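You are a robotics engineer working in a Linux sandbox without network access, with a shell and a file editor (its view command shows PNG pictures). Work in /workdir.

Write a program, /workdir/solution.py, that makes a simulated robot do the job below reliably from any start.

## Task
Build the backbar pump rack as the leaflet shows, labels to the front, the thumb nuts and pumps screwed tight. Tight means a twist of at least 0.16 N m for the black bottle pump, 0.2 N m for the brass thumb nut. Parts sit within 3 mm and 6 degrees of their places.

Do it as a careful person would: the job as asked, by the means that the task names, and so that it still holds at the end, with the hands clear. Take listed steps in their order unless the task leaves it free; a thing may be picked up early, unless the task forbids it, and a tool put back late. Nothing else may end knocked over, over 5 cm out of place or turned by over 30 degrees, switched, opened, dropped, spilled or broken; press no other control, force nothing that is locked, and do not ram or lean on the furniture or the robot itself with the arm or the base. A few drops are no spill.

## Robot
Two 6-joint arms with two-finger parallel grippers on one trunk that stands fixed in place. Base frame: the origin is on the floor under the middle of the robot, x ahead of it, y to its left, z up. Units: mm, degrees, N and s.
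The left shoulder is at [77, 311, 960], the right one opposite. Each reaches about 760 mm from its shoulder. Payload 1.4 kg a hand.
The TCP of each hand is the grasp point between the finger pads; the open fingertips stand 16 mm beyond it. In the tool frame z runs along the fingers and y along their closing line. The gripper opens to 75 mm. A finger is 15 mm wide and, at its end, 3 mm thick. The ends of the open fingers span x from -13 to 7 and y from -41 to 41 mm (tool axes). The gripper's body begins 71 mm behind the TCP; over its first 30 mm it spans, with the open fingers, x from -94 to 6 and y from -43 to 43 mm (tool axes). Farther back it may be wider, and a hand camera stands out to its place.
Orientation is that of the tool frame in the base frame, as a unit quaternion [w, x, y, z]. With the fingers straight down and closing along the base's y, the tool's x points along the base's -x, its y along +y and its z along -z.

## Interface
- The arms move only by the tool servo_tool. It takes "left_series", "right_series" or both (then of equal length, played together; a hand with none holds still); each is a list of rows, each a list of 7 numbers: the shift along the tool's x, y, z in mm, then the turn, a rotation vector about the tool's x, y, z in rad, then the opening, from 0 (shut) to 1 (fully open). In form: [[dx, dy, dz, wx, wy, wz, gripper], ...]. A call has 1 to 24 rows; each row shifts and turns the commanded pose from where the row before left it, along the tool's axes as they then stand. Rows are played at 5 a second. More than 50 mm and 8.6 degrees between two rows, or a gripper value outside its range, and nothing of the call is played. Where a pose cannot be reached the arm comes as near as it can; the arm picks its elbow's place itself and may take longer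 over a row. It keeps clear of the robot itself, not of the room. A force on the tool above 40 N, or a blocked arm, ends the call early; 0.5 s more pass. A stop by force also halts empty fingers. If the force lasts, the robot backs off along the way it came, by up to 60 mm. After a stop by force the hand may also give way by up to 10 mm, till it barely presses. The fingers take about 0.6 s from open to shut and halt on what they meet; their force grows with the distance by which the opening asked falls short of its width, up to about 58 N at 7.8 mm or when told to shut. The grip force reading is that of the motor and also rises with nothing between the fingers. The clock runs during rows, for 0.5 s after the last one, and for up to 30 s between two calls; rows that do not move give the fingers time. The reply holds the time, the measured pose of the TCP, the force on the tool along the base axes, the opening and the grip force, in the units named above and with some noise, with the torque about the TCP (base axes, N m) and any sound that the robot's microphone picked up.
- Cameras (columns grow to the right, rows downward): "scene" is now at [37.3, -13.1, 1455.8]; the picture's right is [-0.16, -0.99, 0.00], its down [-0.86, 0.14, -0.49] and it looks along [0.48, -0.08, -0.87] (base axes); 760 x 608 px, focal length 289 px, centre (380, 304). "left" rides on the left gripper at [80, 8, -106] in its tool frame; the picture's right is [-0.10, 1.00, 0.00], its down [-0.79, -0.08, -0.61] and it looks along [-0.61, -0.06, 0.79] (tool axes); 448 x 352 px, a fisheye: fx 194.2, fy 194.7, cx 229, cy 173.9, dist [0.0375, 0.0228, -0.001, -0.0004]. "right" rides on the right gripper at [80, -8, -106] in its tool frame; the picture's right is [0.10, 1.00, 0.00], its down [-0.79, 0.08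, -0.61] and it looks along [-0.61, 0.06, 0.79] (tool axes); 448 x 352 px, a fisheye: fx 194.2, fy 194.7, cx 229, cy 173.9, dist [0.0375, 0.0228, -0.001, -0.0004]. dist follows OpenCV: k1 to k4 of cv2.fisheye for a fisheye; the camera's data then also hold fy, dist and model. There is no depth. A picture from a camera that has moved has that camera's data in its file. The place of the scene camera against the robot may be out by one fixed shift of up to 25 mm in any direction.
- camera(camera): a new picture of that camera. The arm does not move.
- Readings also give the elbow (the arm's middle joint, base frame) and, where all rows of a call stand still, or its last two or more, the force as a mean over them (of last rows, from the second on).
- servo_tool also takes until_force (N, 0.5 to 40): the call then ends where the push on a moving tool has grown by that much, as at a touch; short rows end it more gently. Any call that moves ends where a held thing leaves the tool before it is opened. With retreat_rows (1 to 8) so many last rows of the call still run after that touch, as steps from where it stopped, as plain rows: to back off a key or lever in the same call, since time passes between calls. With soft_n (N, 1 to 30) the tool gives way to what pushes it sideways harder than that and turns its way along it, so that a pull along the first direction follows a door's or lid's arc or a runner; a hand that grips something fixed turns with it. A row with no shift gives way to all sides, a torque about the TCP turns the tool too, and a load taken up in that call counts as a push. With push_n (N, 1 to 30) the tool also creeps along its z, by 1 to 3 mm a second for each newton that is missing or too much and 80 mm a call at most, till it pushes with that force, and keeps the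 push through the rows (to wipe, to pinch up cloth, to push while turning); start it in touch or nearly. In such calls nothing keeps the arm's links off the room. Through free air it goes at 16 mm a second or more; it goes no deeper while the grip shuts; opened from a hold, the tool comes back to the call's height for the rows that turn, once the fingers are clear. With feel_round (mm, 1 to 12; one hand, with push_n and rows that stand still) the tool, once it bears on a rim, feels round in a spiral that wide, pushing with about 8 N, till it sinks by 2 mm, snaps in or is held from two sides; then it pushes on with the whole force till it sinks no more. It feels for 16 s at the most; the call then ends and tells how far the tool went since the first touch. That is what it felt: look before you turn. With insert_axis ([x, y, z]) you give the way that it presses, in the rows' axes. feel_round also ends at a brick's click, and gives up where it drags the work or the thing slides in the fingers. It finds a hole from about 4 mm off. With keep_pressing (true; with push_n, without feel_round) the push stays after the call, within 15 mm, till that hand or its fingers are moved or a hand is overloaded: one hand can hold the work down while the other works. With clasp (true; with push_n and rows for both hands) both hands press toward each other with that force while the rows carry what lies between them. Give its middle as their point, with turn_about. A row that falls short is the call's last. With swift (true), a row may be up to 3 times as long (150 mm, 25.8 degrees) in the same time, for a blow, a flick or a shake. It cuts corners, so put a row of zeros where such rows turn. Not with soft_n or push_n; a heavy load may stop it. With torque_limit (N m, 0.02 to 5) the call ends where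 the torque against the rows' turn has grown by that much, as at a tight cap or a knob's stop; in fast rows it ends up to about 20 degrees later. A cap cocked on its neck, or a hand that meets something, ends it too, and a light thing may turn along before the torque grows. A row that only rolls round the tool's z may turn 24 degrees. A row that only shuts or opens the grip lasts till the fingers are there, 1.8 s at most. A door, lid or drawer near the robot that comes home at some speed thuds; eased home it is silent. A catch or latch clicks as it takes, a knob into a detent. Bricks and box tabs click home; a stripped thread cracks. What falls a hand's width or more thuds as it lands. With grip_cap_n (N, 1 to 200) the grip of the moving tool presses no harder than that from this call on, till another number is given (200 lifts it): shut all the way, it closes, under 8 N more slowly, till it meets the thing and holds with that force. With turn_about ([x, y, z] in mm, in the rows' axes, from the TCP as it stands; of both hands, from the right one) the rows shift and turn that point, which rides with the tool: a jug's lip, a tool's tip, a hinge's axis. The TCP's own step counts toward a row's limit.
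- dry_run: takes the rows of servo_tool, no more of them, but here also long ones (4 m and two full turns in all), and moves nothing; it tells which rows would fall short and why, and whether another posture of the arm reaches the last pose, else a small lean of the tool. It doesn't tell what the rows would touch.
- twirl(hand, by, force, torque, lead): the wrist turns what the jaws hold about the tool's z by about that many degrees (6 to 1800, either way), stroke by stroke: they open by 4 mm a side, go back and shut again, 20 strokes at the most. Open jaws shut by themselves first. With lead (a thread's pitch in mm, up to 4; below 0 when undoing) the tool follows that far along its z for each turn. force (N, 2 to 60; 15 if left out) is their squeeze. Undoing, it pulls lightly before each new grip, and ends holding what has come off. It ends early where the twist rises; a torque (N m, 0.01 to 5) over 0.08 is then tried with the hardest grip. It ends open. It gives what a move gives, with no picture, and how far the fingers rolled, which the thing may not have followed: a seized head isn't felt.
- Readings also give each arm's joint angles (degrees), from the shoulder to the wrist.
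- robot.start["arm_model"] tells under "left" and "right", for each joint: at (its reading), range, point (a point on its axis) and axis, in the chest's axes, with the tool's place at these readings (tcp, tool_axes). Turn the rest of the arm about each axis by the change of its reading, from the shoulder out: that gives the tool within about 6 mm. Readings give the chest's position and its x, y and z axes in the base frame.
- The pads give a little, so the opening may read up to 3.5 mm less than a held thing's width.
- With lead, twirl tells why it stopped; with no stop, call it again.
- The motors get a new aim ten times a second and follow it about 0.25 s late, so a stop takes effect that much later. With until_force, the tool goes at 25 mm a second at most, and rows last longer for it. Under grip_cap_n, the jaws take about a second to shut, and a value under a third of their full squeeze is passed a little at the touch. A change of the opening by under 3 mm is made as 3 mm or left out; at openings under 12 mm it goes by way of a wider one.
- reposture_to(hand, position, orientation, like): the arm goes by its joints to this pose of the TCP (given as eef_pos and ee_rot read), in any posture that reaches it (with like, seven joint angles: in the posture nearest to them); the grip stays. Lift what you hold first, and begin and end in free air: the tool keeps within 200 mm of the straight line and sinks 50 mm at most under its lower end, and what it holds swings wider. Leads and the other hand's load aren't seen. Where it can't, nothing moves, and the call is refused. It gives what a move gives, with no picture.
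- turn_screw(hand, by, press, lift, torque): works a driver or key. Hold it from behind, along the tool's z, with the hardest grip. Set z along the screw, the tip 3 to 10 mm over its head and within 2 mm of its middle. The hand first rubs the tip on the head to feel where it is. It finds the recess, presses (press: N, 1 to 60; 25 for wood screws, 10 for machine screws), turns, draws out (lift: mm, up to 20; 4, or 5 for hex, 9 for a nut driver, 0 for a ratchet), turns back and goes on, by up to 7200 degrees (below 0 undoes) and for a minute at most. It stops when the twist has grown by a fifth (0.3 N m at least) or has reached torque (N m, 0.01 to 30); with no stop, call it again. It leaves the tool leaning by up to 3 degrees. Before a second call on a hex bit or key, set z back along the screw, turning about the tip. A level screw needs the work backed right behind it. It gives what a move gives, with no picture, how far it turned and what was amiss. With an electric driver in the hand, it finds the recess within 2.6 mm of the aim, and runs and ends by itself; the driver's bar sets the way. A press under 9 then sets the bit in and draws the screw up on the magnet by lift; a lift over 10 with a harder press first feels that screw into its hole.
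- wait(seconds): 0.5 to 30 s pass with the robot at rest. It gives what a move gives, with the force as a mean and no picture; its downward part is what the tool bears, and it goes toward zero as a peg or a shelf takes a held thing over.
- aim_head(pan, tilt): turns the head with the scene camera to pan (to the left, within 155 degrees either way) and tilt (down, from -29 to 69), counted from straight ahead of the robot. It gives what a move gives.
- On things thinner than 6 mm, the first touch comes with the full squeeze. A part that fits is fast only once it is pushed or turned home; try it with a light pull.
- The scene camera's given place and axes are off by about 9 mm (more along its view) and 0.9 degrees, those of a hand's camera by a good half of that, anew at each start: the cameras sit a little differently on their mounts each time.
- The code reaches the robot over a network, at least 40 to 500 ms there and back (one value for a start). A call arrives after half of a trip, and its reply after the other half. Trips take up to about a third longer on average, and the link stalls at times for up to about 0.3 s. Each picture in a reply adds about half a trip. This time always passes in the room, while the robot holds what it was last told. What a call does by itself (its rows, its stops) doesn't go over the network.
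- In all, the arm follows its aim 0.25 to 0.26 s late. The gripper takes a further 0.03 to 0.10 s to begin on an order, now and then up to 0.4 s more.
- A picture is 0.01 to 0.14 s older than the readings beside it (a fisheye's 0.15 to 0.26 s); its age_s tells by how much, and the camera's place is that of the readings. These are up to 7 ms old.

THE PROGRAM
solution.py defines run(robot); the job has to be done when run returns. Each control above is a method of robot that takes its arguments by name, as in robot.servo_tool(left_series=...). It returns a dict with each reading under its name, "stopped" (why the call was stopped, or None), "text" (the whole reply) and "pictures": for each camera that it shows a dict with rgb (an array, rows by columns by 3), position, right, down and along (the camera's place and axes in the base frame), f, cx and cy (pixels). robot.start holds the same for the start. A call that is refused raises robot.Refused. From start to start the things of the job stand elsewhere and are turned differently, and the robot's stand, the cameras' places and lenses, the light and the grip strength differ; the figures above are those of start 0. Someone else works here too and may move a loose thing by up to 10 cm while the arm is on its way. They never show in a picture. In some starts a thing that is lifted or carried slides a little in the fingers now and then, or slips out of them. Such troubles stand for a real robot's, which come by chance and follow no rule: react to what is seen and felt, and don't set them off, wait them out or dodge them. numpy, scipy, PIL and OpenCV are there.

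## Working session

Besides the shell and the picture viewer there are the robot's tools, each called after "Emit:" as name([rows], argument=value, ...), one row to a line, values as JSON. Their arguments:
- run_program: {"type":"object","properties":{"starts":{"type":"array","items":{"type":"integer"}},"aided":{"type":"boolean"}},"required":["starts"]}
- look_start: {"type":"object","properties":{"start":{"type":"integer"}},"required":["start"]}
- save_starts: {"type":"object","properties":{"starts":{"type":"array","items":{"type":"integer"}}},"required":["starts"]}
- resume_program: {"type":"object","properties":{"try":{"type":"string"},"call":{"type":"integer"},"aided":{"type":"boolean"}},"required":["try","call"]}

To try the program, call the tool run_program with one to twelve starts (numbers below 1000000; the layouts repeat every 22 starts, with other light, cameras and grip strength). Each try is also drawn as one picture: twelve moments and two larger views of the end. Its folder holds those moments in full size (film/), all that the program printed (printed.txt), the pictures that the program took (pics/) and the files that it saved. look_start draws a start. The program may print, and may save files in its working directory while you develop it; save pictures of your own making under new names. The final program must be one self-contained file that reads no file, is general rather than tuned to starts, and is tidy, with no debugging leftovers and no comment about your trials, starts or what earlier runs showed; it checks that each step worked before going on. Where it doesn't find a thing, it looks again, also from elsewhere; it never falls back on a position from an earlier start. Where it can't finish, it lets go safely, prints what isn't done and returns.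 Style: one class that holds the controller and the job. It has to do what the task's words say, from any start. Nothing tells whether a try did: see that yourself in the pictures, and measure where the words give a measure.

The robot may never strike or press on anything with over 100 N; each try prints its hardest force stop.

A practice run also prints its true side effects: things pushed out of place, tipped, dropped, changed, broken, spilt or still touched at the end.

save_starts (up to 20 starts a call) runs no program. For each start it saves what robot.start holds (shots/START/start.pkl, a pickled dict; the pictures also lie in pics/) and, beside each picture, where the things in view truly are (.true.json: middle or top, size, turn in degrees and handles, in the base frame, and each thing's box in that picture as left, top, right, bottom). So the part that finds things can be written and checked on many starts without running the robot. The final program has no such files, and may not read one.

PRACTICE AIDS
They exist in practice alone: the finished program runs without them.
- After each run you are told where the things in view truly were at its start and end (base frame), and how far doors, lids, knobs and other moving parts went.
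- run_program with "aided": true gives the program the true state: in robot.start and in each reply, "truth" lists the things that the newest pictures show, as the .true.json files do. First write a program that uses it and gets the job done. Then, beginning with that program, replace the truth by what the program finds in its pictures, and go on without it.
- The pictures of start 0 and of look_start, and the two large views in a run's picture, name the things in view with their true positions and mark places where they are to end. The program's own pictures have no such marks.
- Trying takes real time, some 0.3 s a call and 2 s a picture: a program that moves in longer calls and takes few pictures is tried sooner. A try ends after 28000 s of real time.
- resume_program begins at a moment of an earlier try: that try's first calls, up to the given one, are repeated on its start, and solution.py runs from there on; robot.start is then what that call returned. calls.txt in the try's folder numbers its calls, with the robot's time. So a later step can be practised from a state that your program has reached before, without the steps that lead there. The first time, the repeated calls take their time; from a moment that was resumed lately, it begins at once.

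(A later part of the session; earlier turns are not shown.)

```bash
cd /workdir; cat src/70_handling.py
```

```text
    # -------------------------------------------------------------- keeping track

    def match(self, names, views, *spreads, carried=()):
        """Moves parts together to where the views show them; tells whether they were seen there.

        All but the first may also shift a little by themselves. A later spread is tried if the fit is poor.
        """
        best, top = [], 0.3
        for k, spread in enumerate(spreads):
            trials, shots = [copy_of(self.parts[name]) for name in names], [copy.copy(view) for view in views]
            loose = ([(trials, trials[0].pose, spread)] + [([trial], trial.pose, PLAY) for trial in trials[1:]]
                     + [([view], shift(*view.pose[:3, 3]), JITTER) for view in shots if len(views) > 1])
            share, count, doubt = fit(loose, trials, shots, self.blockers(*names) + list(carried))
            self.say("match", names[0], len(views), share, count.sum(), to_twist(inverse(self.parts[names[0]].pose) @ trials[0].pose), doubt[:3])
            score = share @ count / max(count.sum(), 10) - 0.08 * k
            if score > top:
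                best, top = trials, score
            if top > 0.55:
                break
        for trial in best:
            self.parts[trial.name].pose = trial.pose
        return bool(best)

    def confirm(self, name, views, spread):
        """Locates a part from some views, of which the last one has to show it by itself."""
        if not (self.match([name], views[-1:], spread * np.array([2, 2, 0.5, 0.1, 0.1, 2]))
                and self.match([name], views, (1.5, 1.5, 0.5, 0.1, 0.1, 1.5))):
            raise Trouble(f"the {name} is not where it was")

    def carried(self, hand):
        return self.tool(hand) @ self.held[hand].pose

    def check_grip(self, hand, view):
        """Sees how the held part sits in the fingers; it slides down and swings more readily than it shifts."""
        held, tool = self.held[hand], view.pose @ inverse(view.mount)
        frame, trials = flat_pose(*apply(tool, PAD), yaw_of(tool @ turn(2, 90)) + 90), []
        for spread in ((0.4, 0.4, 2, 0.6, 2.5, 0.6), (2, 0.6, 6, 2, 10, 2)):
            trial = Part(held.name, held.shape, tool @ held.taken)
            (share,), (count,), doubt = fit([([trial], frame, spread)], [trial], [view], self.blockers())
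            self.say("in hand", held.name, share, count, to_twist(inverse(frame) @ trial.pose @ inverse(tool @ held.taken) @ frame), doubt, self.gap(hand))
            trials.append((share - 0.08 * len(trials), trial))
            if share > 0.42:
                break
        share, trial = max(trials, key=lambda pair: pair[0])
        if share < 0.25:
            raise Trouble(f"the {held.name} is not in the fingers as it was")
        held.pose = inverse(tool) @ trial.pose
        if trial is not trials[0][1]:
            held.taken = held.pose

    def sight(self, hand, host):
        """Looks at the held part, at the rack and at the part of it that is worked on."""
        view, carried = self.look(hand), []
        if self.held[hand]:
            self.check_grip(hand, view)
            carried = [Part("load", self.held[hand].shape, self.carried(hand))]
        if not self.match(self.built, [view], (1.2, 1.2, 0.6, 0.12, 0.12, 0.4), (5, 5, 2, 0.3, 0.3, 1.6), carried=carried):
            raise Trouble("the rack is not where it was")
        if host != "rack":
            self.match([host], [view], (0.6, 0.6, 0.2, 0.2, 0.2, 0.7), carried=carried)
        self.judge(hand)
        return view

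    def viewpoints(self, hand, name, pose):
        """Tool poses from which to see a part: high above it, then on either side of the line of sight at a pose."""
        spot, others = apply(pose, PAD), self.obstacles(hand)
        azimuth, tilt, distance = grid(ROUND[::2], (10, 25, 40, 55), (55, 90, 130, 190)).T
        poses = shift(*spot) @ pointing(azimuth, tilt) @ shift(z=-distance)
        joints, spare = self.reach(hand, poses)
        eyes, ahead = apply(poses, self.mount[hand][:3, 3]), unit(spot - apply(pose, self.mount[hand][:3, 3]))
        across, height = np.cross(ahead, unit(spot - eyes)), np.minimum(poses[:, 2, 3], eyes[:, 2] - 20)
        ease = -np.abs(joints - self.reach(hand, pose)[0]).max(1) / 180 - np.abs(joints[:, 4] - 90) ** 3 / 2e6
        worth = ease + 170 * np.linalg.norm(across, axis=1) / np.linalg.norm(spot - eyes, axis=1)
        planes = np.concatenate([p.planes(3) for p in others if p.name != name])

        def best(worth, allowed):
            return list(itertools.islice((i for i in np.argsort(-worth) if allowed[i] and spare[i] > 8
                                          and not hidden(spot[None], eyes[i], planes, own=True)[0]
                                          and clearance(self.riding(hand), poses[[i]], others)[0] > 18
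                                          and self.arm_gap(hand, joints[i], others) > 10), 1))

        sides = sorted(best(worth, across[:, 2] > 0.25) + best(worth, across[:, 2] < -0.25),
                       key=lambda i: np.abs(joints[i] - self.joints(hand)).max())
        return poses[best(ease + np.minimum(height, 160) / 40 - distance / 200, height > 80) + sides]

    # -------------------------------------------------------------- taking

    def plan(self, parts, goals, how):
        """The best way, of those not tried in vain, by which one of some like parts gets to one of the goal poses."""
        options = []
        for part, hand, (k, goal) in itertools.product(parts, SIDE, enumerate(goals)):
            take, put = part.pose @ how.grips, goal @ shift(z=how.depth if how.torque else 0) @ how.grips
            last = goal @ flat_pose(0, 0, how.depth - 3, -45) @ how.grips if how.torque else put
            poses = np.stack([take, shift(z=15) @ take @ shift(z=-25), shift(z=how.lift) @ take, last, last @ shift(z=-30),
                              shift(z=how.depth + how.over + how.tail + 18) @ goal @ how.grips, put], 1)
            joints, spare = self.reach(hand, poses)
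            ease = (-10 * np.exp(-spare[:, [0, 3, 6]].min(1).clip(0) / 30) - 4 * np.exp(-spare.min(1).clip(0) / 8)
                    - how.penalties - lean_of(goal) / 3 - np.abs(joints[..., 4] - 90).max(1) ** 3 / 1e5)
            for tried in self.tried:
                if tried.name == part.name and tried.hand == hand:
                    ease -= 5 * np.exp(-np.abs(how.grips[:, :3, 2] - tried.grip[:3, 2]).sum(1) / 0.5)
            options += [(ease[i], part, hand, k, i, poses[i], joints[i]) for i in np.flatnonzero(spare.min(1) > 2)]
        best, top = None, -np.inf
        for ease, part, hand, k, i, poses, joints in sorted(options, key=lambda o: -o[0]):
            if ease + 10 <= top:
                break
            others = self.others(part.name)
            gripper = Part("gripper", gripper_shape(round(how.openings[i]), 2), np.eye(4))
            planes = np.concatenate([p.planes() for p in others])
            ease -= 3 * sum(hidden(apply(pose, [PAD]), apply(pose, self.mount[hand][:3, 3]), planes, own=True)[0] for pose in poses[[0, 6]])
            if ease + 10 <= top:
                continue
            room = min(10, *clearance([gripper], shift(z=7) @ poses, others), *(self.arm_gap(hand, q, others) for q in joints[[0, 3]]))
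            if (room > 1 and ease + room > top and clearance([gripper], poses[[0, 1, 3, 4]], others).min() > 0.5
                    and self.can_close(Part(part.name, part.shape, inverse(how.grips[i])), how.widths[i])):
                best, top = Plan(part.name, hand, how.grips[i], how.widths[i], how.openings[i], k, ease + room), ease + room
                self.report = np.array([top, room, self.reach(hand, poses)[1].min(), self.reach(hand, poses[[0, 6]])[1].min()])
        return best

    @staticmethod
    def can_close(held, width):
        return clearance([Part("gripper", gripper_shape(round(width + 4)), np.eye(4))], [np.eye(4)], [held], floor=False)[0] > 0.5

    def use(self, hand):
        """Parks the other hand, out of this one's way."""
        for other in SIDE:
            if other != hand and np.abs(self.joints(other) - PARKED).max() > 6:
                self.park(other)

    def take(self, plan):
        """Picks a part up."""
        name, hand, grip, width = plan[:4]
        part, how, views = self.parts[name], HANDLING[kind_of(name)], []
        self.say("plan", name, hand, self.report, yaw_of(part.pose @ grip @ turn(2, 180)), 180 - lean_of(grip), width)
        self.use(hand)
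        self.opening[hand] = plan.opening
        for pose in self.viewpoints(hand, name, part.pose @ grip):
            self.travel(hand, pose)
            views.append(self.look(hand))
            self.confirm(name, views, 1.5 if len(views) == 1 else 1)
        self.travel(hand, shift(z=15) @ part.pose @ grip @ shift(z=-25))
        self.glide(hand, shift(z=13) @ part.pose @ grip, 8)
        self.confirm(name, views[-2:] + [self.look(hand)], 1)
        self.tried.append(plan)
        self.settle(hand, part.pose @ grip, PAD, 1.5, hover=10)
        self.say("neared", self.settle(hand, part.pose @ grip, PAD, 1.2))
        seat = inverse(self.tool(hand)) @ part.pose
        self.set_opening(hand, 0, grip_cap_n=how.force)
        self.say("closed", self.gap(hand), self.reply[f"{hand}_finger_force"])
        if not max(width - 4.5, 0.4) < self.gap(hand) < width + 3:
            raise Trouble(f"the fingers missed the {name}")
        held = self.held[hand] = Part(name, part.shape, shift(y=-apply(seat @ grip, PAD)[1]) @ seat)
        held.taken, held.source, held.how, held.width, held.opening = held.pose, part.pose, how, width, plan.opening
        del self.parts[name]
        self.glide(hand, shift(z=how.lift) @ self.tool(hand), 8)
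        self.check_grip(hand, self.look(hand))

    # -------------------------------------------------------------- putting

    def move_part(self, hand, pose, step=3, **options):
        self.glide(hand, pose @ inverse(self.held[hand].pose), step, **options)

    def hover(self, hand, pose, enough):
        """Brings the held part to where a dip takes it to a pose."""
        held = self.held[hand]
        length = np.ptp(held.shape.skin[:, 1])
        return self.settle(hand, pose @ inverse(held.pose), held.pose[:3, 3], enough, 9 + held.how.over, length * (length > 40))

    def enter(self, hand, host, seat):
        """Feels for the mouth of its place with the held part, touch by touch, till the part goes in."""
        held, how = self.held[hand], self.held[hand].how

        def past_mouth():
            return (self.carried(hand) - self.parts[host].pose @ seat)[:3, 3] - how.depth * Z

        for touch, spot in enumerate(landing_spots(how.slack)):
            offset = shift(*apply(turn(2, yaw_of(self.tool(hand) @ turn(2, 90)) - 90), np.r_[spot, how.depth]))
            self.hover(hand, offset @ self.parts[host].pose @ seat, 1.5 * how.slack)
            self.sight(hand, host)
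            goal = self.parts[host].pose @ seat
            error = self.hover(hand, offset @ goal, 0.45 * how.slack)
            if touch == 0:
                self.mark(f"{held.name} hovers", hand=hand, host=host, seat=seat)
            for _ in range(2):
                self.dip(hand, held.pose[:3, 3], past_mouth()[2] + 5.5)
                if past_mouth()[2] < -2 or self.trailing(hand)[1] > 1.1:
                    break
            at = past_mouth()
            self.say("touched", touch, spot, error, apply(turn(2, -yaw_of(self.tool(hand) @ turn(2, 90)) + 90), at), self.trailing(hand), self.truly(held.name))
            if at[2] < -1.2 + 0.12 * touch and np.linalg.norm(at[:2]) < 4 + how.slack + 0.1 * touch:
                if self.take_thread(hand) if how.torque else self.lower(hand, goal):
                    self.say("entered", touch, apply(turn(2, -yaw_of(self.tool(hand) @ turn(2, 90)) + 90), past_mouth()))
                    return
                if not how.torque:
                    self.move_part(hand, shift(z=how.depth + how.over + 3) @ goal, free=False)
            for _ in range(3):
                if past_mouth()[2] < how.over + 5:
                    self.dip(hand, held.pose[:3, 3], past_mouth()[2] - how.over - 11)
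        raise Trouble(f"the {held.name} doesn't go in")

    def take_thread(self, hand):
        """Twists the held part, and tries by a light pull whether its thread has taken."""
        start = self.carried(hand)
        self.follow(hand, shift(z=-2) @ start @ turn(2, np.arange(-5, -46, -5.0)) @ inverse(self.held[hand].pose), free=False)
        twisted = self.carried(hand)
        self.say("twisted", (twisted - start)[:3, 3], self.truly(self.held[hand].name))
        if np.linalg.norm((twisted - start)[:2, 3]) < 4.5:
            self.move_part(hand, shift(z=11) @ twisted, 3.5, free=False)
            rise = (self.carried(hand) - twisted)[2, 3]
            self.say("pulled", rise, self.reply[f"{hand}_ft_force"])
            if rise < 2.2:
                return True
        self.move_part(hand, shift(z=12) @ self.carried(hand), 4)
        self.move_part(hand, shift(z=14) @ start)
        return False

    def lower(self, hand, goal):
        """Lowers the held part from the mouth of its place; tells whether it gets to its seat."""
        stalls, fall = 0, self.held[hand].how.fall
        for _ in range(8):
            off = (self.carried(hand) - goal)[:3, 3]
            self.move_part(hand, shift(*off[:2] / 2, max(off[2] - 9, -3)) @ goal, 2, free=False)
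            left = (self.carried(hand) - goal)[2, 3]
            self.say("lowered", to_twist(inverse(goal) @ self.carried(hand)), self.trailing(hand))
            stalls = (stalls + 1) * (left > off[2] - 1.5)
            if left < 1.2 or stalls > (left > fall):
                break
        return left < fall

    def relax(self, hand):
        """Takes the push or pull off what the hand is on, so that it doesn't spring away when it opens."""
        self.drive(hand, [self.joints(hand)], free=False)

    def let_go(self, hand):
        held = self.held[hand]
        self.relax(hand)
        self.parts[held.name], self.held[hand] = Part(held.name, held.shape, self.carried(hand)), None
        self.set_opening(hand, held.opening)
        self.withdraw(hand)

    def withdraw(self, hand):
        self.glide(hand, shift(z=6) @ self.tool(hand) @ shift(z=-30), 8)

    def put(self, hand, host, seat):
        """Carries the held part to a seat on the host, and sets it in."""
        how = self.held[hand].how

        def over(height):
            return shift(z=how.depth + how.over + height) @ self.parts[host].pose @ seat @ inverse(self.held[hand].pose)

        self.travel(hand, shift(-how.aside) @ over(how.tail + 12 if how.tail else 24))
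        self.sight(hand, host)
        if how.aside:
            self.travel(hand, over(22))
        for height in (how.tail + 6, how.tail - 20, 12) if how.tail else (12,):
            self.glide(hand, over(height), 6)
        self.enter(hand, host, seat)
        self.let_go(hand)

    def check_seat(self, hand, name, host, seat):
        """Looks whether a part that was let go sits in its place."""
        part, how = self.parts[name], HANDLING[kind_of(name)]
        goal = self.parts[host].pose @ seat
        yaw = yaw_of(inverse(goal) @ part.pose)
        seat = seat @ (flat_pose(0, 0, how.depth - 3, yaw) if how.torque else turn(2, 180 * round(yaw / 180)))
        part.pose = self.parts[host].pose @ seat
        view = self.sight(hand, host)
        part.pose = self.parts[host].pose @ seat
        seen = self.match([name], [view], (0.7, 0.7, 1.5, 0.7, 0.7, 3 if how.torque else 0.7), (2, 2, 4, 2.5, 2.5, 3))
        off = to_twist(inverse(self.parts[host].pose @ seat) @ part.pose)
        if not seen or np.linalg.norm(off[:3]) > 3 or lean_of(part.pose) > 5:
            raise Trouble(f"the {name} doesn't sit in its place")

    def set_down(self, hand, pose):
        """Stands the held part on the table or on its support."""
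        held = self.held[hand]
        self.travel(hand, shift(z=held.how.lift + 4) @ pose @ inverse(held.pose))
        self.check_grip(hand, self.look(hand))
        self.hover(hand, shift(z=held.how.lift - held.how.over - 14) @ pose, 1)
        if not any(self.lower(hand, pose) for _ in range(2)):
            raise Trouble(f"the {held.name} can't be set down")
        self.let_go(hand)
        part = self.parts[held.name]
        part.pose = flat_pose(*part.pose[:2, 3], pose[2, 3], yaw_of(part.pose))

    # -------------------------------------------------------------- screwing

    def free_opening(self, name):
        """The opening at which the fingers pass all round a part."""
        return round(2 * np.linalg.norm(self.parts[name].shape.skin[:, :2], axis=1).max() + 10)

    def sweep(self, name, seat):
        """The hand and the grips, from first to last, of the widest clockwise stroke round a seat."""
        how, others = HANDLING[kind_of(name)], self.others(name)
        gripper = Part("gripper", gripper_shape(self.free_opening(name), 3), np.eye(4))
        best, top = None, 2.5
        for hand, row in itertools.product(SIDE, range(2, len(TILTS))):
            poses = seat @ how.grips[row::len(TILTS)][::-1]
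            joints, spare = self.reach(hand, np.stack([poses, shift(z=15) @ poses], 1))
            good = (spare.min(1) > 6) & (np.abs(joints[:, 0, 4] - 90) < 68)
            if good.sum() > top:
                good[good] = clearance([gripper], shift(z=3) @ poses[good], others) > 2.5
                good[good] = [self.arm_gap(hand, q, others) > 3 for q in joints[good, 0]]
                runs = ndimage.label(good)[0]
                run = np.flatnonzero(good & (runs == np.argmax(np.bincount(runs, good))))
                run = run[max(len(run) - 19, 0) // 2:][:19]
                worth = len(run) - 3 * np.exp(-spare[run, 0].min(initial=99) / 30) - row / 10
                if worth > top:
                    best, top = (hand, inverse(seat) @ poses[run]), worth
        if best is None:
            raise Trouble(f"no room to turn the {name}")
        return best

    def twist(self, hand, path, how):
        """Grips and turns along a path; tells whether the twist has reached the part's torque."""
        path = self.reach(hand, path)[0]
        try:
            self.drive(hand, np.r_[[self.joints(hand)], path], free=False, openings=0, grip_cap_n=how.force, torque_limit=how.torque)
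        except Stopped as stop:
            if "torque" in str(stop):
                return True
            if "left the tool" not in str(stop):
                raise
        self.say("turned", (self.tool(hand) - self.tool(hand, path[-1]))[:3, 3], self.trailing(hand), self.reply[f"{hand}_wrist_torque"], self.reply[f"{hand}_ft_force"], self.gap(hand))
        return False

    def screw(self, name, host, seat):
        """Turns a part that has taken its thread, stroke by stroke, till it is tight."""
        part, how = self.parts[name], HANDLING[kind_of(name)]
        hand, grips = self.sweep(name, shift(*(self.parts[host].pose @ seat)[:3, 3]))
        self.say("sweep", hand, len(grips), wrap(yaw_of(grips[0]) + 180), 180 - lean_of(grips[0]))
        self.use(hand)
        opening = self.opening[hand] = self.free_opening(name)

        def stroke():
            axis = (self.parts[host].pose @ seat)[:3, 3]
            poses = shift(*axis[:2], max(axis[2], part.pose[2, 3] - 0.5)) @ grips
            first = next(i for i, pose in enumerate(poses)
                         if i == len(poses) - 3 or self.can_close(Part(name, part.shape, inverse(pose) @ part.pose), how.widths[0]))
            return poses[first:]

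        def height():
            view = self.sight(hand, host)
            part.pose = flat_pose(*(self.parts[host].pose @ seat)[:2, 3], part.pose[2, 3], yaw_of(part.pose))
            if not self.match([name], [view], (0.3, 0.3, 1, 0, 0, 12 if stops else 6)):
                raise Trouble(f"the {name} is not on its thread")
            return (part.pose - self.parts[host].pose @ seat)[2, 3]

        self.travel(hand, stroke()[0] @ shift(z=-32))
        self.glide(hand, stroke()[0], 5)
        stops = 0
        for count in range(int(1.5 * how.depth / how.pitch * 48 / (len(grips) - 2)) + 6):
            if (how.tail or stops or count % 3 == 0) and height() > 1.8:
                stops = 0
            if stops == 2:
                self.mark(f"{name} tight", hand=hand, grips=grips, seat=seat, host=host)
                self.after_tight(hand, name, stroke())
                return self.withdraw(hand)
            poses = stroke()
            self.say("stroke", count, len(poses), (self.tool(hand) - poses[0])[:3, 3], (part.pose - self.parts[host].pose @ seat)[2, 3], yaw_of(part.pose), self.tru(name), self.tru("rack"))
            self.settle(hand, poses[0], PAD, 2.5)
            before = self.tool(hand)
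            start = before @ shift(y=apply(inverse(before) @ poses[0], PAD)[1])
            sink = np.linspace(0, -how.pitch * len(poses) / 48, len(poses))
            stopped = self.twist(hand, shift(z=sink) @ poses @ inverse(poses[0]) @ start, how)
            turned = wrap(yaw_of(self.tool(hand) @ inverse(before)))
            self.say("stroke turned", turned, stopped)
            if not stops:
                part.pose = part.pose @ flat_pose(0, 0, turned / 360 * how.pitch, turned)
            stops += stopped
            back = stroke()[::-1]
            back = back[np.argmin(np.abs(wrap(np.array([yaw_of(p) for p in back]) - yaw_of(self.tool(hand))))):]
            back = self.reach(hand, back[np.unique(np.r_[np.arange(len(back) - 2, 0, -2), len(back) - 1])])[0]
            path = np.r_[[self.joints(hand)] * 2, back]
            self.drive(hand, path, openings=np.r_[self.opening[hand], np.full(len(path) - 1, opening)], swift=True)
        raise Trouble(f"the {name} doesn't get tight")

    def mark(self, name, **values):
        pass

    def truly(self, name):
        pass

    def judge(self, hand):
        pass

    def after_tight(self, *a):
        pass
```

```bash
cd /workdir; cat src/60_survey.py src/80_job.py tools/full1.py tools/devmix.py
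```

```text
    # -------------------------------------------------------------- finding things

    def reframe(self, pose, views):
        """Makes a pose the origin."""
        for hand in SIDE:
            self.base[hand] = inverse(pose) @ self.base[hand]
        for thing in list(views) + list(self.parts.values()):
            thing.pose = inverse(pose) @ thing.pose

    def others(self, *names):
        return [part for name, part in self.parts.items() if name not in names]

    def blockers(self, *names):
        """What may hide the named parts."""
        return self.others(*names) + [TABLE]

    def find(self, name, views, height=0.0, middle=(40, 0), reach=(280, 440), yaws=None, least=0.0):
        """Looks for a part that stands upright at a height, wherever no other part is."""
        shape, others = SHAPES[name.rstrip(" 123")], self.blockers(name)
        length, width = np.ptp(shape.skin, axis=0)[[1, 0]]
        yaws = np.arange(0, 180, 4 if length > 100 else 15 if length > 1.5 * width else 22.5) if yaws is None else yaws
        known = [part for part in others if part.shape.colour]
        best, most = None, least
        for score, pose in guesses(views, shape, height, known, middle, reach, yaws):
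            part = Part(name, shape, pose)
            (share,), (count,), _ = fit([([part], pose, [3, 3, 1, 0, 0, 2 + 400 / length])], [part], views, others)
            core = apply(part.pose, template(shape)[0])
            free = all(depth_in(core, other.planes()) > -1 for other in known)
            if free and score > 0.08 and share > 0.18 and score * share > most:
                best, most = part, score * share
        if best is None:
            raise Trouble(f"the {name} is not in sight")
        self.parts[name] = best
        self.say("found", name, most, to_twist(best.pose))
        best.pose = flat_pose(*best.pose[:3, 3], wrap(yaw_of(best.pose), 180))
        if "bottle" in name or "pump" in name:
            self.find_turn(best, views, np.arange(0, 180 if "bottle" in name else 360, 22.5))
        return best

    def find_turn(self, part, views, turns):
        """Tries turns of a part about its axis, for its label or its nozzle, and keeps the best."""
        trials = [Part(part.name, part.shape, pose) for pose in part.pose @ turn(2, turns)]
        spread, others = [1, 1, 0.5, 0, 0, turns[1] / 3], self.blockers(part.name)
        fits = [fit([([trial], trial.pose, spread)], [trial], views, others, 2) for trial in trials]
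        score = [count[0] * share[0] for share, count, _ in fits]
        part.pose = trials[np.argmax(score)].pose

    def scene_view(self):
        view = View(self.robot.camera(camera="scene")["pictures"]["scene"])
        view.pose = self.base["left"] @ view.pose
        return view

    def set_support(self, name, carried, views):
        """Puts the stand or the holder under the row of three that it carries."""
        row = np.array([self.parts[n].pose[:2, 3] for n in carried])
        along = np.linalg.svd(row - row.mean(0))[2][0]
        pose = flat_pose(*row.mean(0), 0, wrap(np.degrees(np.arctan2(along[1], along[0])) - 90 * (name == "holder"), 180))
        self.parts[name] = Part(name, SHAPES[name], pose)

    def survey(self):
        for hand in SIDE:
            self.swing(hand, PARKED)
            self.resync(hand)
        scene = self.scene_view()
        score, pose = guesses([scene], SHAPES["rack"], 0, [], (500, 0), (300, 600), np.arange(-60, 61, 5), 1, 6)[0]
        self.reframe(pose, [])
        tours = {hand: self.take_tour(hand) for hand in SIDE}
        for hand in SIDE:
            self.find_mount(hand, tours[hand])
        views = tours["left"] + tours["right"]
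        self.calibrate(views)
        self.find_all(views)

    def find_all(self, views):
        rack = Part("rack", SHAPES["rack"], guesses(views, SHAPES["rack"], 0, [], (0, 0), (70, 70), np.arange(-12, 13, 2), 1)[0][1])
        for spread in ([5, 5, 7, 0.5, 0.7, 1.5], [1, 1, 1, 0.5, 0.5, 0.5]):
            share = fit([([rack], rack.pose, spread)], [rack], views)[0][0]
        self.say("rack", share)
        if share < 0.4:
            raise Trouble("the rack is not in sight")
        self.parts = {"rack": rack}
        self.reframe(rack.pose, views)
        self.find("leaflet", views, 0, (150, 0), (60, 120), np.arange(-12, 13, 3))
        pumps, tags = [f"pump {n}" for n in (1, 2, 3)], [f"{colour} tag" for colour in COLOURS]
        for name in pumps:
            self.find(name, views, STAND_TOP, yaws=np.arange(0, 360, 45))
        self.set_support("stand", pumps, views)
        for colour in COLOURS:
            self.find(f"{colour} bottle", views, yaws=np.arange(0, 90, 22.5))
        keeper = self.find("keeper", views, REST_TOP)
        self.parts["rest"] = Part("rest", SHAPES["rest"], keeper.pose @ shift(z=-REST_TOP))
        for name in ("pan", "grate"):
            self.find(name, views)
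        for name in tags:
            self.find(name, views, HOLDER_FLOOR)
        self.set_support("holder", tags, views)
        holder = self.parts["holder"]
        fit([([holder], holder.pose, [2, 2, 0.5, 0, 0, 1.5])], [holder], views, self.blockers("holder"))
        for name in tags:
            slot = np.round(apply(inverse(holder.pose), self.parts[name].pose[:3, 3])[1] / PITCH)
            self.parts[name].pose = holder.pose @ shift(0, slot * PITCH, HOLDER_FLOOR)
        for name in ("nut 1", "nut 2"):
            self.find(name, views, yaws=[0])
        for name, part in self.parts.items():
            if name not in ("rest", "rack", *tags):
                fit([([part], part.pose, [1.5, 1.5, 1, 0, 0, 2])], [part], views, self.blockers(name))

    def say(self, *words):
        pass

    # -------------------------------------------------------------- the job

    def fetch(self, names, goals):
        """Picks one of some like parts up by a grip that suits a goal, if need be after standing it elsewhere first."""
        how, parts = HANDLING[kind_of(names[0])], [self.parts[name] for name in names]
        plan = self.plan(parts, goals, how)
        relay = how.stands and (plan is None or plan.worth < -3) and self.plan_relay(parts, goals, how, plan)
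        if relay:
            first, spot = relay
            self.take(first)
            self.set_down(first.hand, spot)
            plan = self.plan([self.parts[first.name]], goals, how)
        if plan is None:
            raise Trouble(f"no grip takes the {names[0]} to its place")
        self.take(plan)
        return plan

    def plan_relay(self, parts, goals, how, direct):
        """A plan that takes one of the parts to a free spot from which it gets to a goal more easily, and that spot."""
        flat, best, top = copy.copy(how), None, direct.worth + 6 if direct else -np.inf
        flat.depth, flat.torque = 0, None
        spots = [self.parts["rack"].pose @ shift(PAN_X, y, BASE_TOP) for y in (-45, 0, 45)] + self.vacated
        for part, spot in itertools.product(parts, spots):
            poses = spot @ turn(2, np.arange(0, 360, 45))
            poses = poses[clearance([Part("load", part.shape, shift(z=6))], poses, self.others(part.name), floor=False) > 5]
            first = self.plan([part], poses, flat)
            second = first and self.plan([Part(part.name, part.shape, poses[first.goal])], goals, how)
            if second and second.worth + min(first.worth, 0) / 4 > top:
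                best, top = (first, poses[first.goal]), second.worth + min(first.worth, 0) / 4
        return best

    def build(self, names, host, seats):
        """One step of the leaflet; after a trouble the hands are freed and the table is looked over before the next try."""
        name = None
        for attempt in range(6):
            try:
                if attempt:
                    self.recover()
                if name is None:
                    plan = self.fetch([n for n in names if n not in self.built], self.parts[host].pose @ seats)
                    source = self.held[plan.hand].source
                    self.put(plan.hand, host, seats[plan.goal])
                    self.check_seat(plan.hand, plan.name, host, seats[0])
                    name = plan.name
                    self.vacated += [shift(*source[:2, 3])] * ("bottle" in name)
                if HANDLING[kind_of(name)].torque:
                    self.screw(name, host, seats[0])
                self.built.append(name)
                return name
            except Trouble as trouble:
                self.say("TROUBLE", trouble)
                self.mark(f"trouble {names[0]} {attempt}")
                last = trouble
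        raise last

    def free_hand(self, hand):
        """Puts back what the hand still holds, and parks it."""
        held = self.held[hand]
        if held and self.gap(hand) > max(held.width - 4.5, 0.4):
            self.glide(hand, shift(z=20 + held.how.tail) @ self.tool(hand), 6)
            self.set_down(hand, held.source)
        elif np.abs(self.joints(hand) - PARKED).max() > 6:
            if held:
                self.parts[held.name], self.held[hand] = Part(held.name, held.shape, self.carried(hand)), None
                self.lost.add(held.name)
            if self.opening[hand] == 0:
                self.set_opening(hand, self.gap(hand) + 12)
            if clearance(self.riding(hand), [self.tool(hand)], self.obstacles(hand))[0] < 12:
                self.withdraw(hand)
        self.opening[hand] = self.gap(hand)
        self.park(hand)

    def find_again(self, names, views, heights):
        """Looks for a part round where it was; the other parts named have gone with it."""
        old, riders = self.parts[names[0]].pose, [self.parts.pop(name) for name in names[1:]]
        for height, reach in itertools.product(heights, (140, 260)):
            with contextlib.suppress(Trouble):
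                self.find(names[0], views, height, old[:2, 3], (reach, reach), least=0.06)
                self.lost.discard(names[0])
                break
        for rider in riders:
            rider.pose, self.parts[rider.name] = self.parts[names[0]].pose @ inverse(old) @ rider.pose, rider

    def recover(self):
        for hand in SIDE:
            self.free_hand(hand)
        views = [view for hand in SIDE for view in self.take_tour(hand)]
        if not self.match(self.built, views, (3, 3, 1, 0.1, 0.1, 1)):
            self.find_again(self.built, views, [0])
        for name in [n for n in self.parts if n not in self.built and any(kind in n for kind in HANDLING)]:
            if name in self.lost or not self.match([name], views, (2, 2, 1, 0.2, 0.2, 2)):
                self.find_again([name], views, [0] if name in self.lost else [self.parts[name].pose[2, 3], 0])
CAP=2700
class Capped(BaseException): pass
_play=Dev.play
def play(d,*a,**k):
    if d.robot.t>CAP: raise Capped()
    return _play(d,*a,**k)
Dev.play=play
def job(d):
    try:
        d.survey();d.mark('surveyed');failed=0
        for k,(names,host,seats) in enumerate(assembly_steps()):
            if host not in d.built or (k in (4,5) and 'keeper' not in d.built): continue
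            log('=== STEP',k,names);d.mark(f'step {k}')
            try:
                name=d.build(names,host,seats)
                log('DONE',name,to_twist(inverse(d.parts[host].pose@seats[0])@d.parts[name].pose),d.tru(name),d.tru(host))
            except Trouble as t:
                log('FAILED',t);failed+=1
                if failed>1: return
                try: d.recover()
                except Trouble as t: log('FAILED recover',t);return
            except Exception:
                log(traceback.format_exc());return
            d.save() if k%4==3 else 0
        for h in SIDE: d.park(h)
    except Capped: log('CAPPED')


import pickle, time, traceback, os, glob
np.set_printoptions(precision=2, suppress=True, linewidth=170)
class Spy:
    """dev only: records every call"""
    def __init__(s, robot):
        s.r=robot; s.start=robot.start; s.Refused=robot.Refused; s.n=0; s.calls=[]; s.truth=robot.start.get('truth'); s.t=0
    def __getattr__(s, name):
        def f(**kw):
            r=getattr(s.r,name)(**kw); s.n+=1
            if r.get('truth'): s.truth=r['truth']
            s.t=r.get('time_s',s.t)
            s.calls.append((s.n,name,kw,{k:v for k,v in r.items() if k not in('pictures','text','truth')}))
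            extra=[l[:200] for l in r['text'].split('\n') if name!='camera' and l.strip() and not l.startswith(('time_s','left_','right_','chest','head pan')) and 'joints allow' not in l]
            if r.get('stopped') or extra: log('   [call',s.n,'stopped:',r.get('stopped'),extra,']')
            return r
        return f
LOG=[None];T0=time.time()
def log(*a):
    if LOG[0] is None: LOG[0]=open('log.txt','w')
    print(*[x.round(2) if isinstance(x,np.ndarray) else round(float(x),2) if isinstance(x,(float,np.floating)) else x for x in a],file=LOG[0],flush=True)
def slim(v):
    return {k:(cv2.imencode('.png',x)[1] if k=='rgb' else copy.deepcopy(x)) for k,x in v.__dict__.items()}
def fat(d):
    v=View.__new__(View);v.__dict__.update(d);v.rgb=cv2.imdecode(d['rgb'],1);return v
class Dev(RackBuilder):
    def __init__(s, robot):
        s.views=[]; s.marks={}; s.drives=[]; s.live=[]; spy=Spy(robot)
        if 'left' not in (spy.start.get('pictures') or {}) or 'right' not in spy.start['pictures']:
            old=pickle.load(open('/workdir/shots/0/start.pkl','rb'));spy.start={**old,**spy.start,'pictures':old['pictures']}
        super().__init__(spy)
    def look(s, *a, **k):
        v=super().look(*a, **k); s.note(v); return v
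    def note(s,v):
        v.call=s.robot.n; v.truth=s.robot.truth; s.views.append(slim(v)); s.live.append(v) if not s.parts else None
    def note_drive(s,hand,path,run,side,free):
        s.drives.append((s.robot.n,hand,s.read_joints(hand),s.trailing(hand),run,side,free,s.friction[hand].edges.copy(),np.array(path),s.joints(hand),s.held[hand] and s.held[hand].name))
    def say(s,*w): log('%d %.0f'%(s.robot.n,s.robot.t),*w)
    def mark(s,name,/,**k):
        s.marks[name]=(s.robot.n,s.getstate(),k);log('MARK',name,'call',s.robot.n)
    def restore(s,run,name):
        L=pickle.load(open(f'/workdir/runs/{run}/log.pkl','rb'));n,S,k=L['marks'][name];s.setstate(S);s.robot.n=n;return k
    def true(s,name):
        return [t for t in s.robot.truth if name in t['name']]
    PEEK=False
    def truly(s,name):
        if not (s.robot.truth and s.PEEK): return ''
        h=next((h for h in SIDE if s.held[h]),None) or max(SIDE,key=lambda h:np.abs(s.joints(h)-PARKED).max())
        s.look(h);return s.tru(name)
    MID={'nut':(0,0,6.3),'pump':(-5.6,0,-27),'bottle':(0,0,61.3),'keeper':(0,0,2.3),'pan':(0,0,7.8),'grate':(0,0,12.3),'tag':(0,0,18),'rack':(0,0,61)}
    def pick(s,name,pose):
        w=name.split();key={'nut':'thumb nut','pump':'bottle pump','keeper':'keeper','rack':'pump rack','pan':'drip pan'}.get(w[0],w[0]);kind=w[-1]
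        T=[t for t in s.true(key) if kind.isdigit() or kind in t['name']]
        at=apply(inverse(s.base['left']),pose[:3,3])
        return min(T,key=lambda t:np.linalg.norm(t['centre']-at)) if T else None
    def where(s,name):
        h=next((h for h in SIDE if s.held[h] and s.held[h].name==name),None)
        return s.carried(h) if h else s.parts[name].pose
    def tru(s,name):
        if not s.robot.truth: return ''
        t=s.pick(name,s.where(name));return t and '<%d %d %d y%d t%d>'%(*t['centre'],t['yaw'],t['tilt'])
    def judge(s,hand):
        """true minus estimated place of the held part against the rack"""
        if not (s.robot.truth and s.held[hand]): return
        n=s.held[hand].name;t=s.pick(n,s.carried(hand));r=s.pick('rack',s.parts['rack'].pose)
        if not(t and r): return
        R=flat_pose(*(r['centre']-61*Z),r['yaw']+90);e=inverse(s.parts['rack'].pose)@s.carried(hand)
        log('   ERR',n,(apply(inverse(R),t['centre'])-apply(e,s.MID[kind_of(n)])).round(1),'tilt',t['tilt'],round(lean_of(e),1),'az',round(wrap(yaw_of(s.tool(hand))+180)),'rack',r['centre'],r['yaw'])
    def save(s):
        pickle.dump(dict(views=[slim(v) for v in s.live]+s.views[len(s.live):],drives=s.drives,calls=s.robot.calls,state=s.getstate(),marks=s.marks),open('log.pkl','wb'))
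    def getstate(s):
        st={k:x for k,x in s.__dict__.items() if k not in('robot','reply','views','live','drives','marks','parts','held')}
        st['tried']=[tuple(p) for p in s.tried]
        st['friction']={h:f.__dict__ for h,f in s.friction.items()}
        enc=lambda p:p and {**p.__dict__,'how':None,'shape':next(k for k,x in SHAPES.items() if x is p.shape)}
        return copy.deepcopy((st,{k:enc(p) for k,p in s.parts.items()},{k:enc(p) for k,p in s.held.items()},{k:x for k,x in s.reply.items() if k not in('pictures','text')}))
    def setstate(s,S):
        def dec(d):
            if not d: return None
            p=Part.__new__(Part);p.__dict__.update(d);p.shape=SHAPES[d['shape']];p.how=next((HANDLING[k] for k in HANDLING if k in p.name),None);return p
        s.built=['rack'];fr=s.friction;s.__dict__.update(S[0]);[fr[h].__dict__.update(f) for h,f in S[0].get('friction',{}).items()];s.friction=fr;s.tried=[Plan(*p) for p in S[0].get('tried',[]) if len(p)==len(Plan._fields)];s.parts={k:dec(d) for k,d in S[1].items() if k!='table'};s.held={k:dec(d) for k,d in S[2].items()};s.reply=S[3]
import resource,re
def START():
    import json
    T=json.load(open('/workdir/tools/starts.json'));k=min(T,key=lambda k:np.linalg.norm(np.subtract(T[k],FIRST[0])))
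    return int(k) if np.linalg.norm(np.subtract(T[k],FIRST[0]))<2 else -1
FIRST=[None]
def run(robot):
    FIRST[0]=robot.start['left_eef_pos']
    d=Dev(robot)
    try: job(d)
    finally: d.save(); log('cpu',time.process_time(),'robot',d.robot.t,'calls',d.robot.n,'rss',resource.getrusage(0).ru_maxrss//1000,'wall',time.time()-T0)
```

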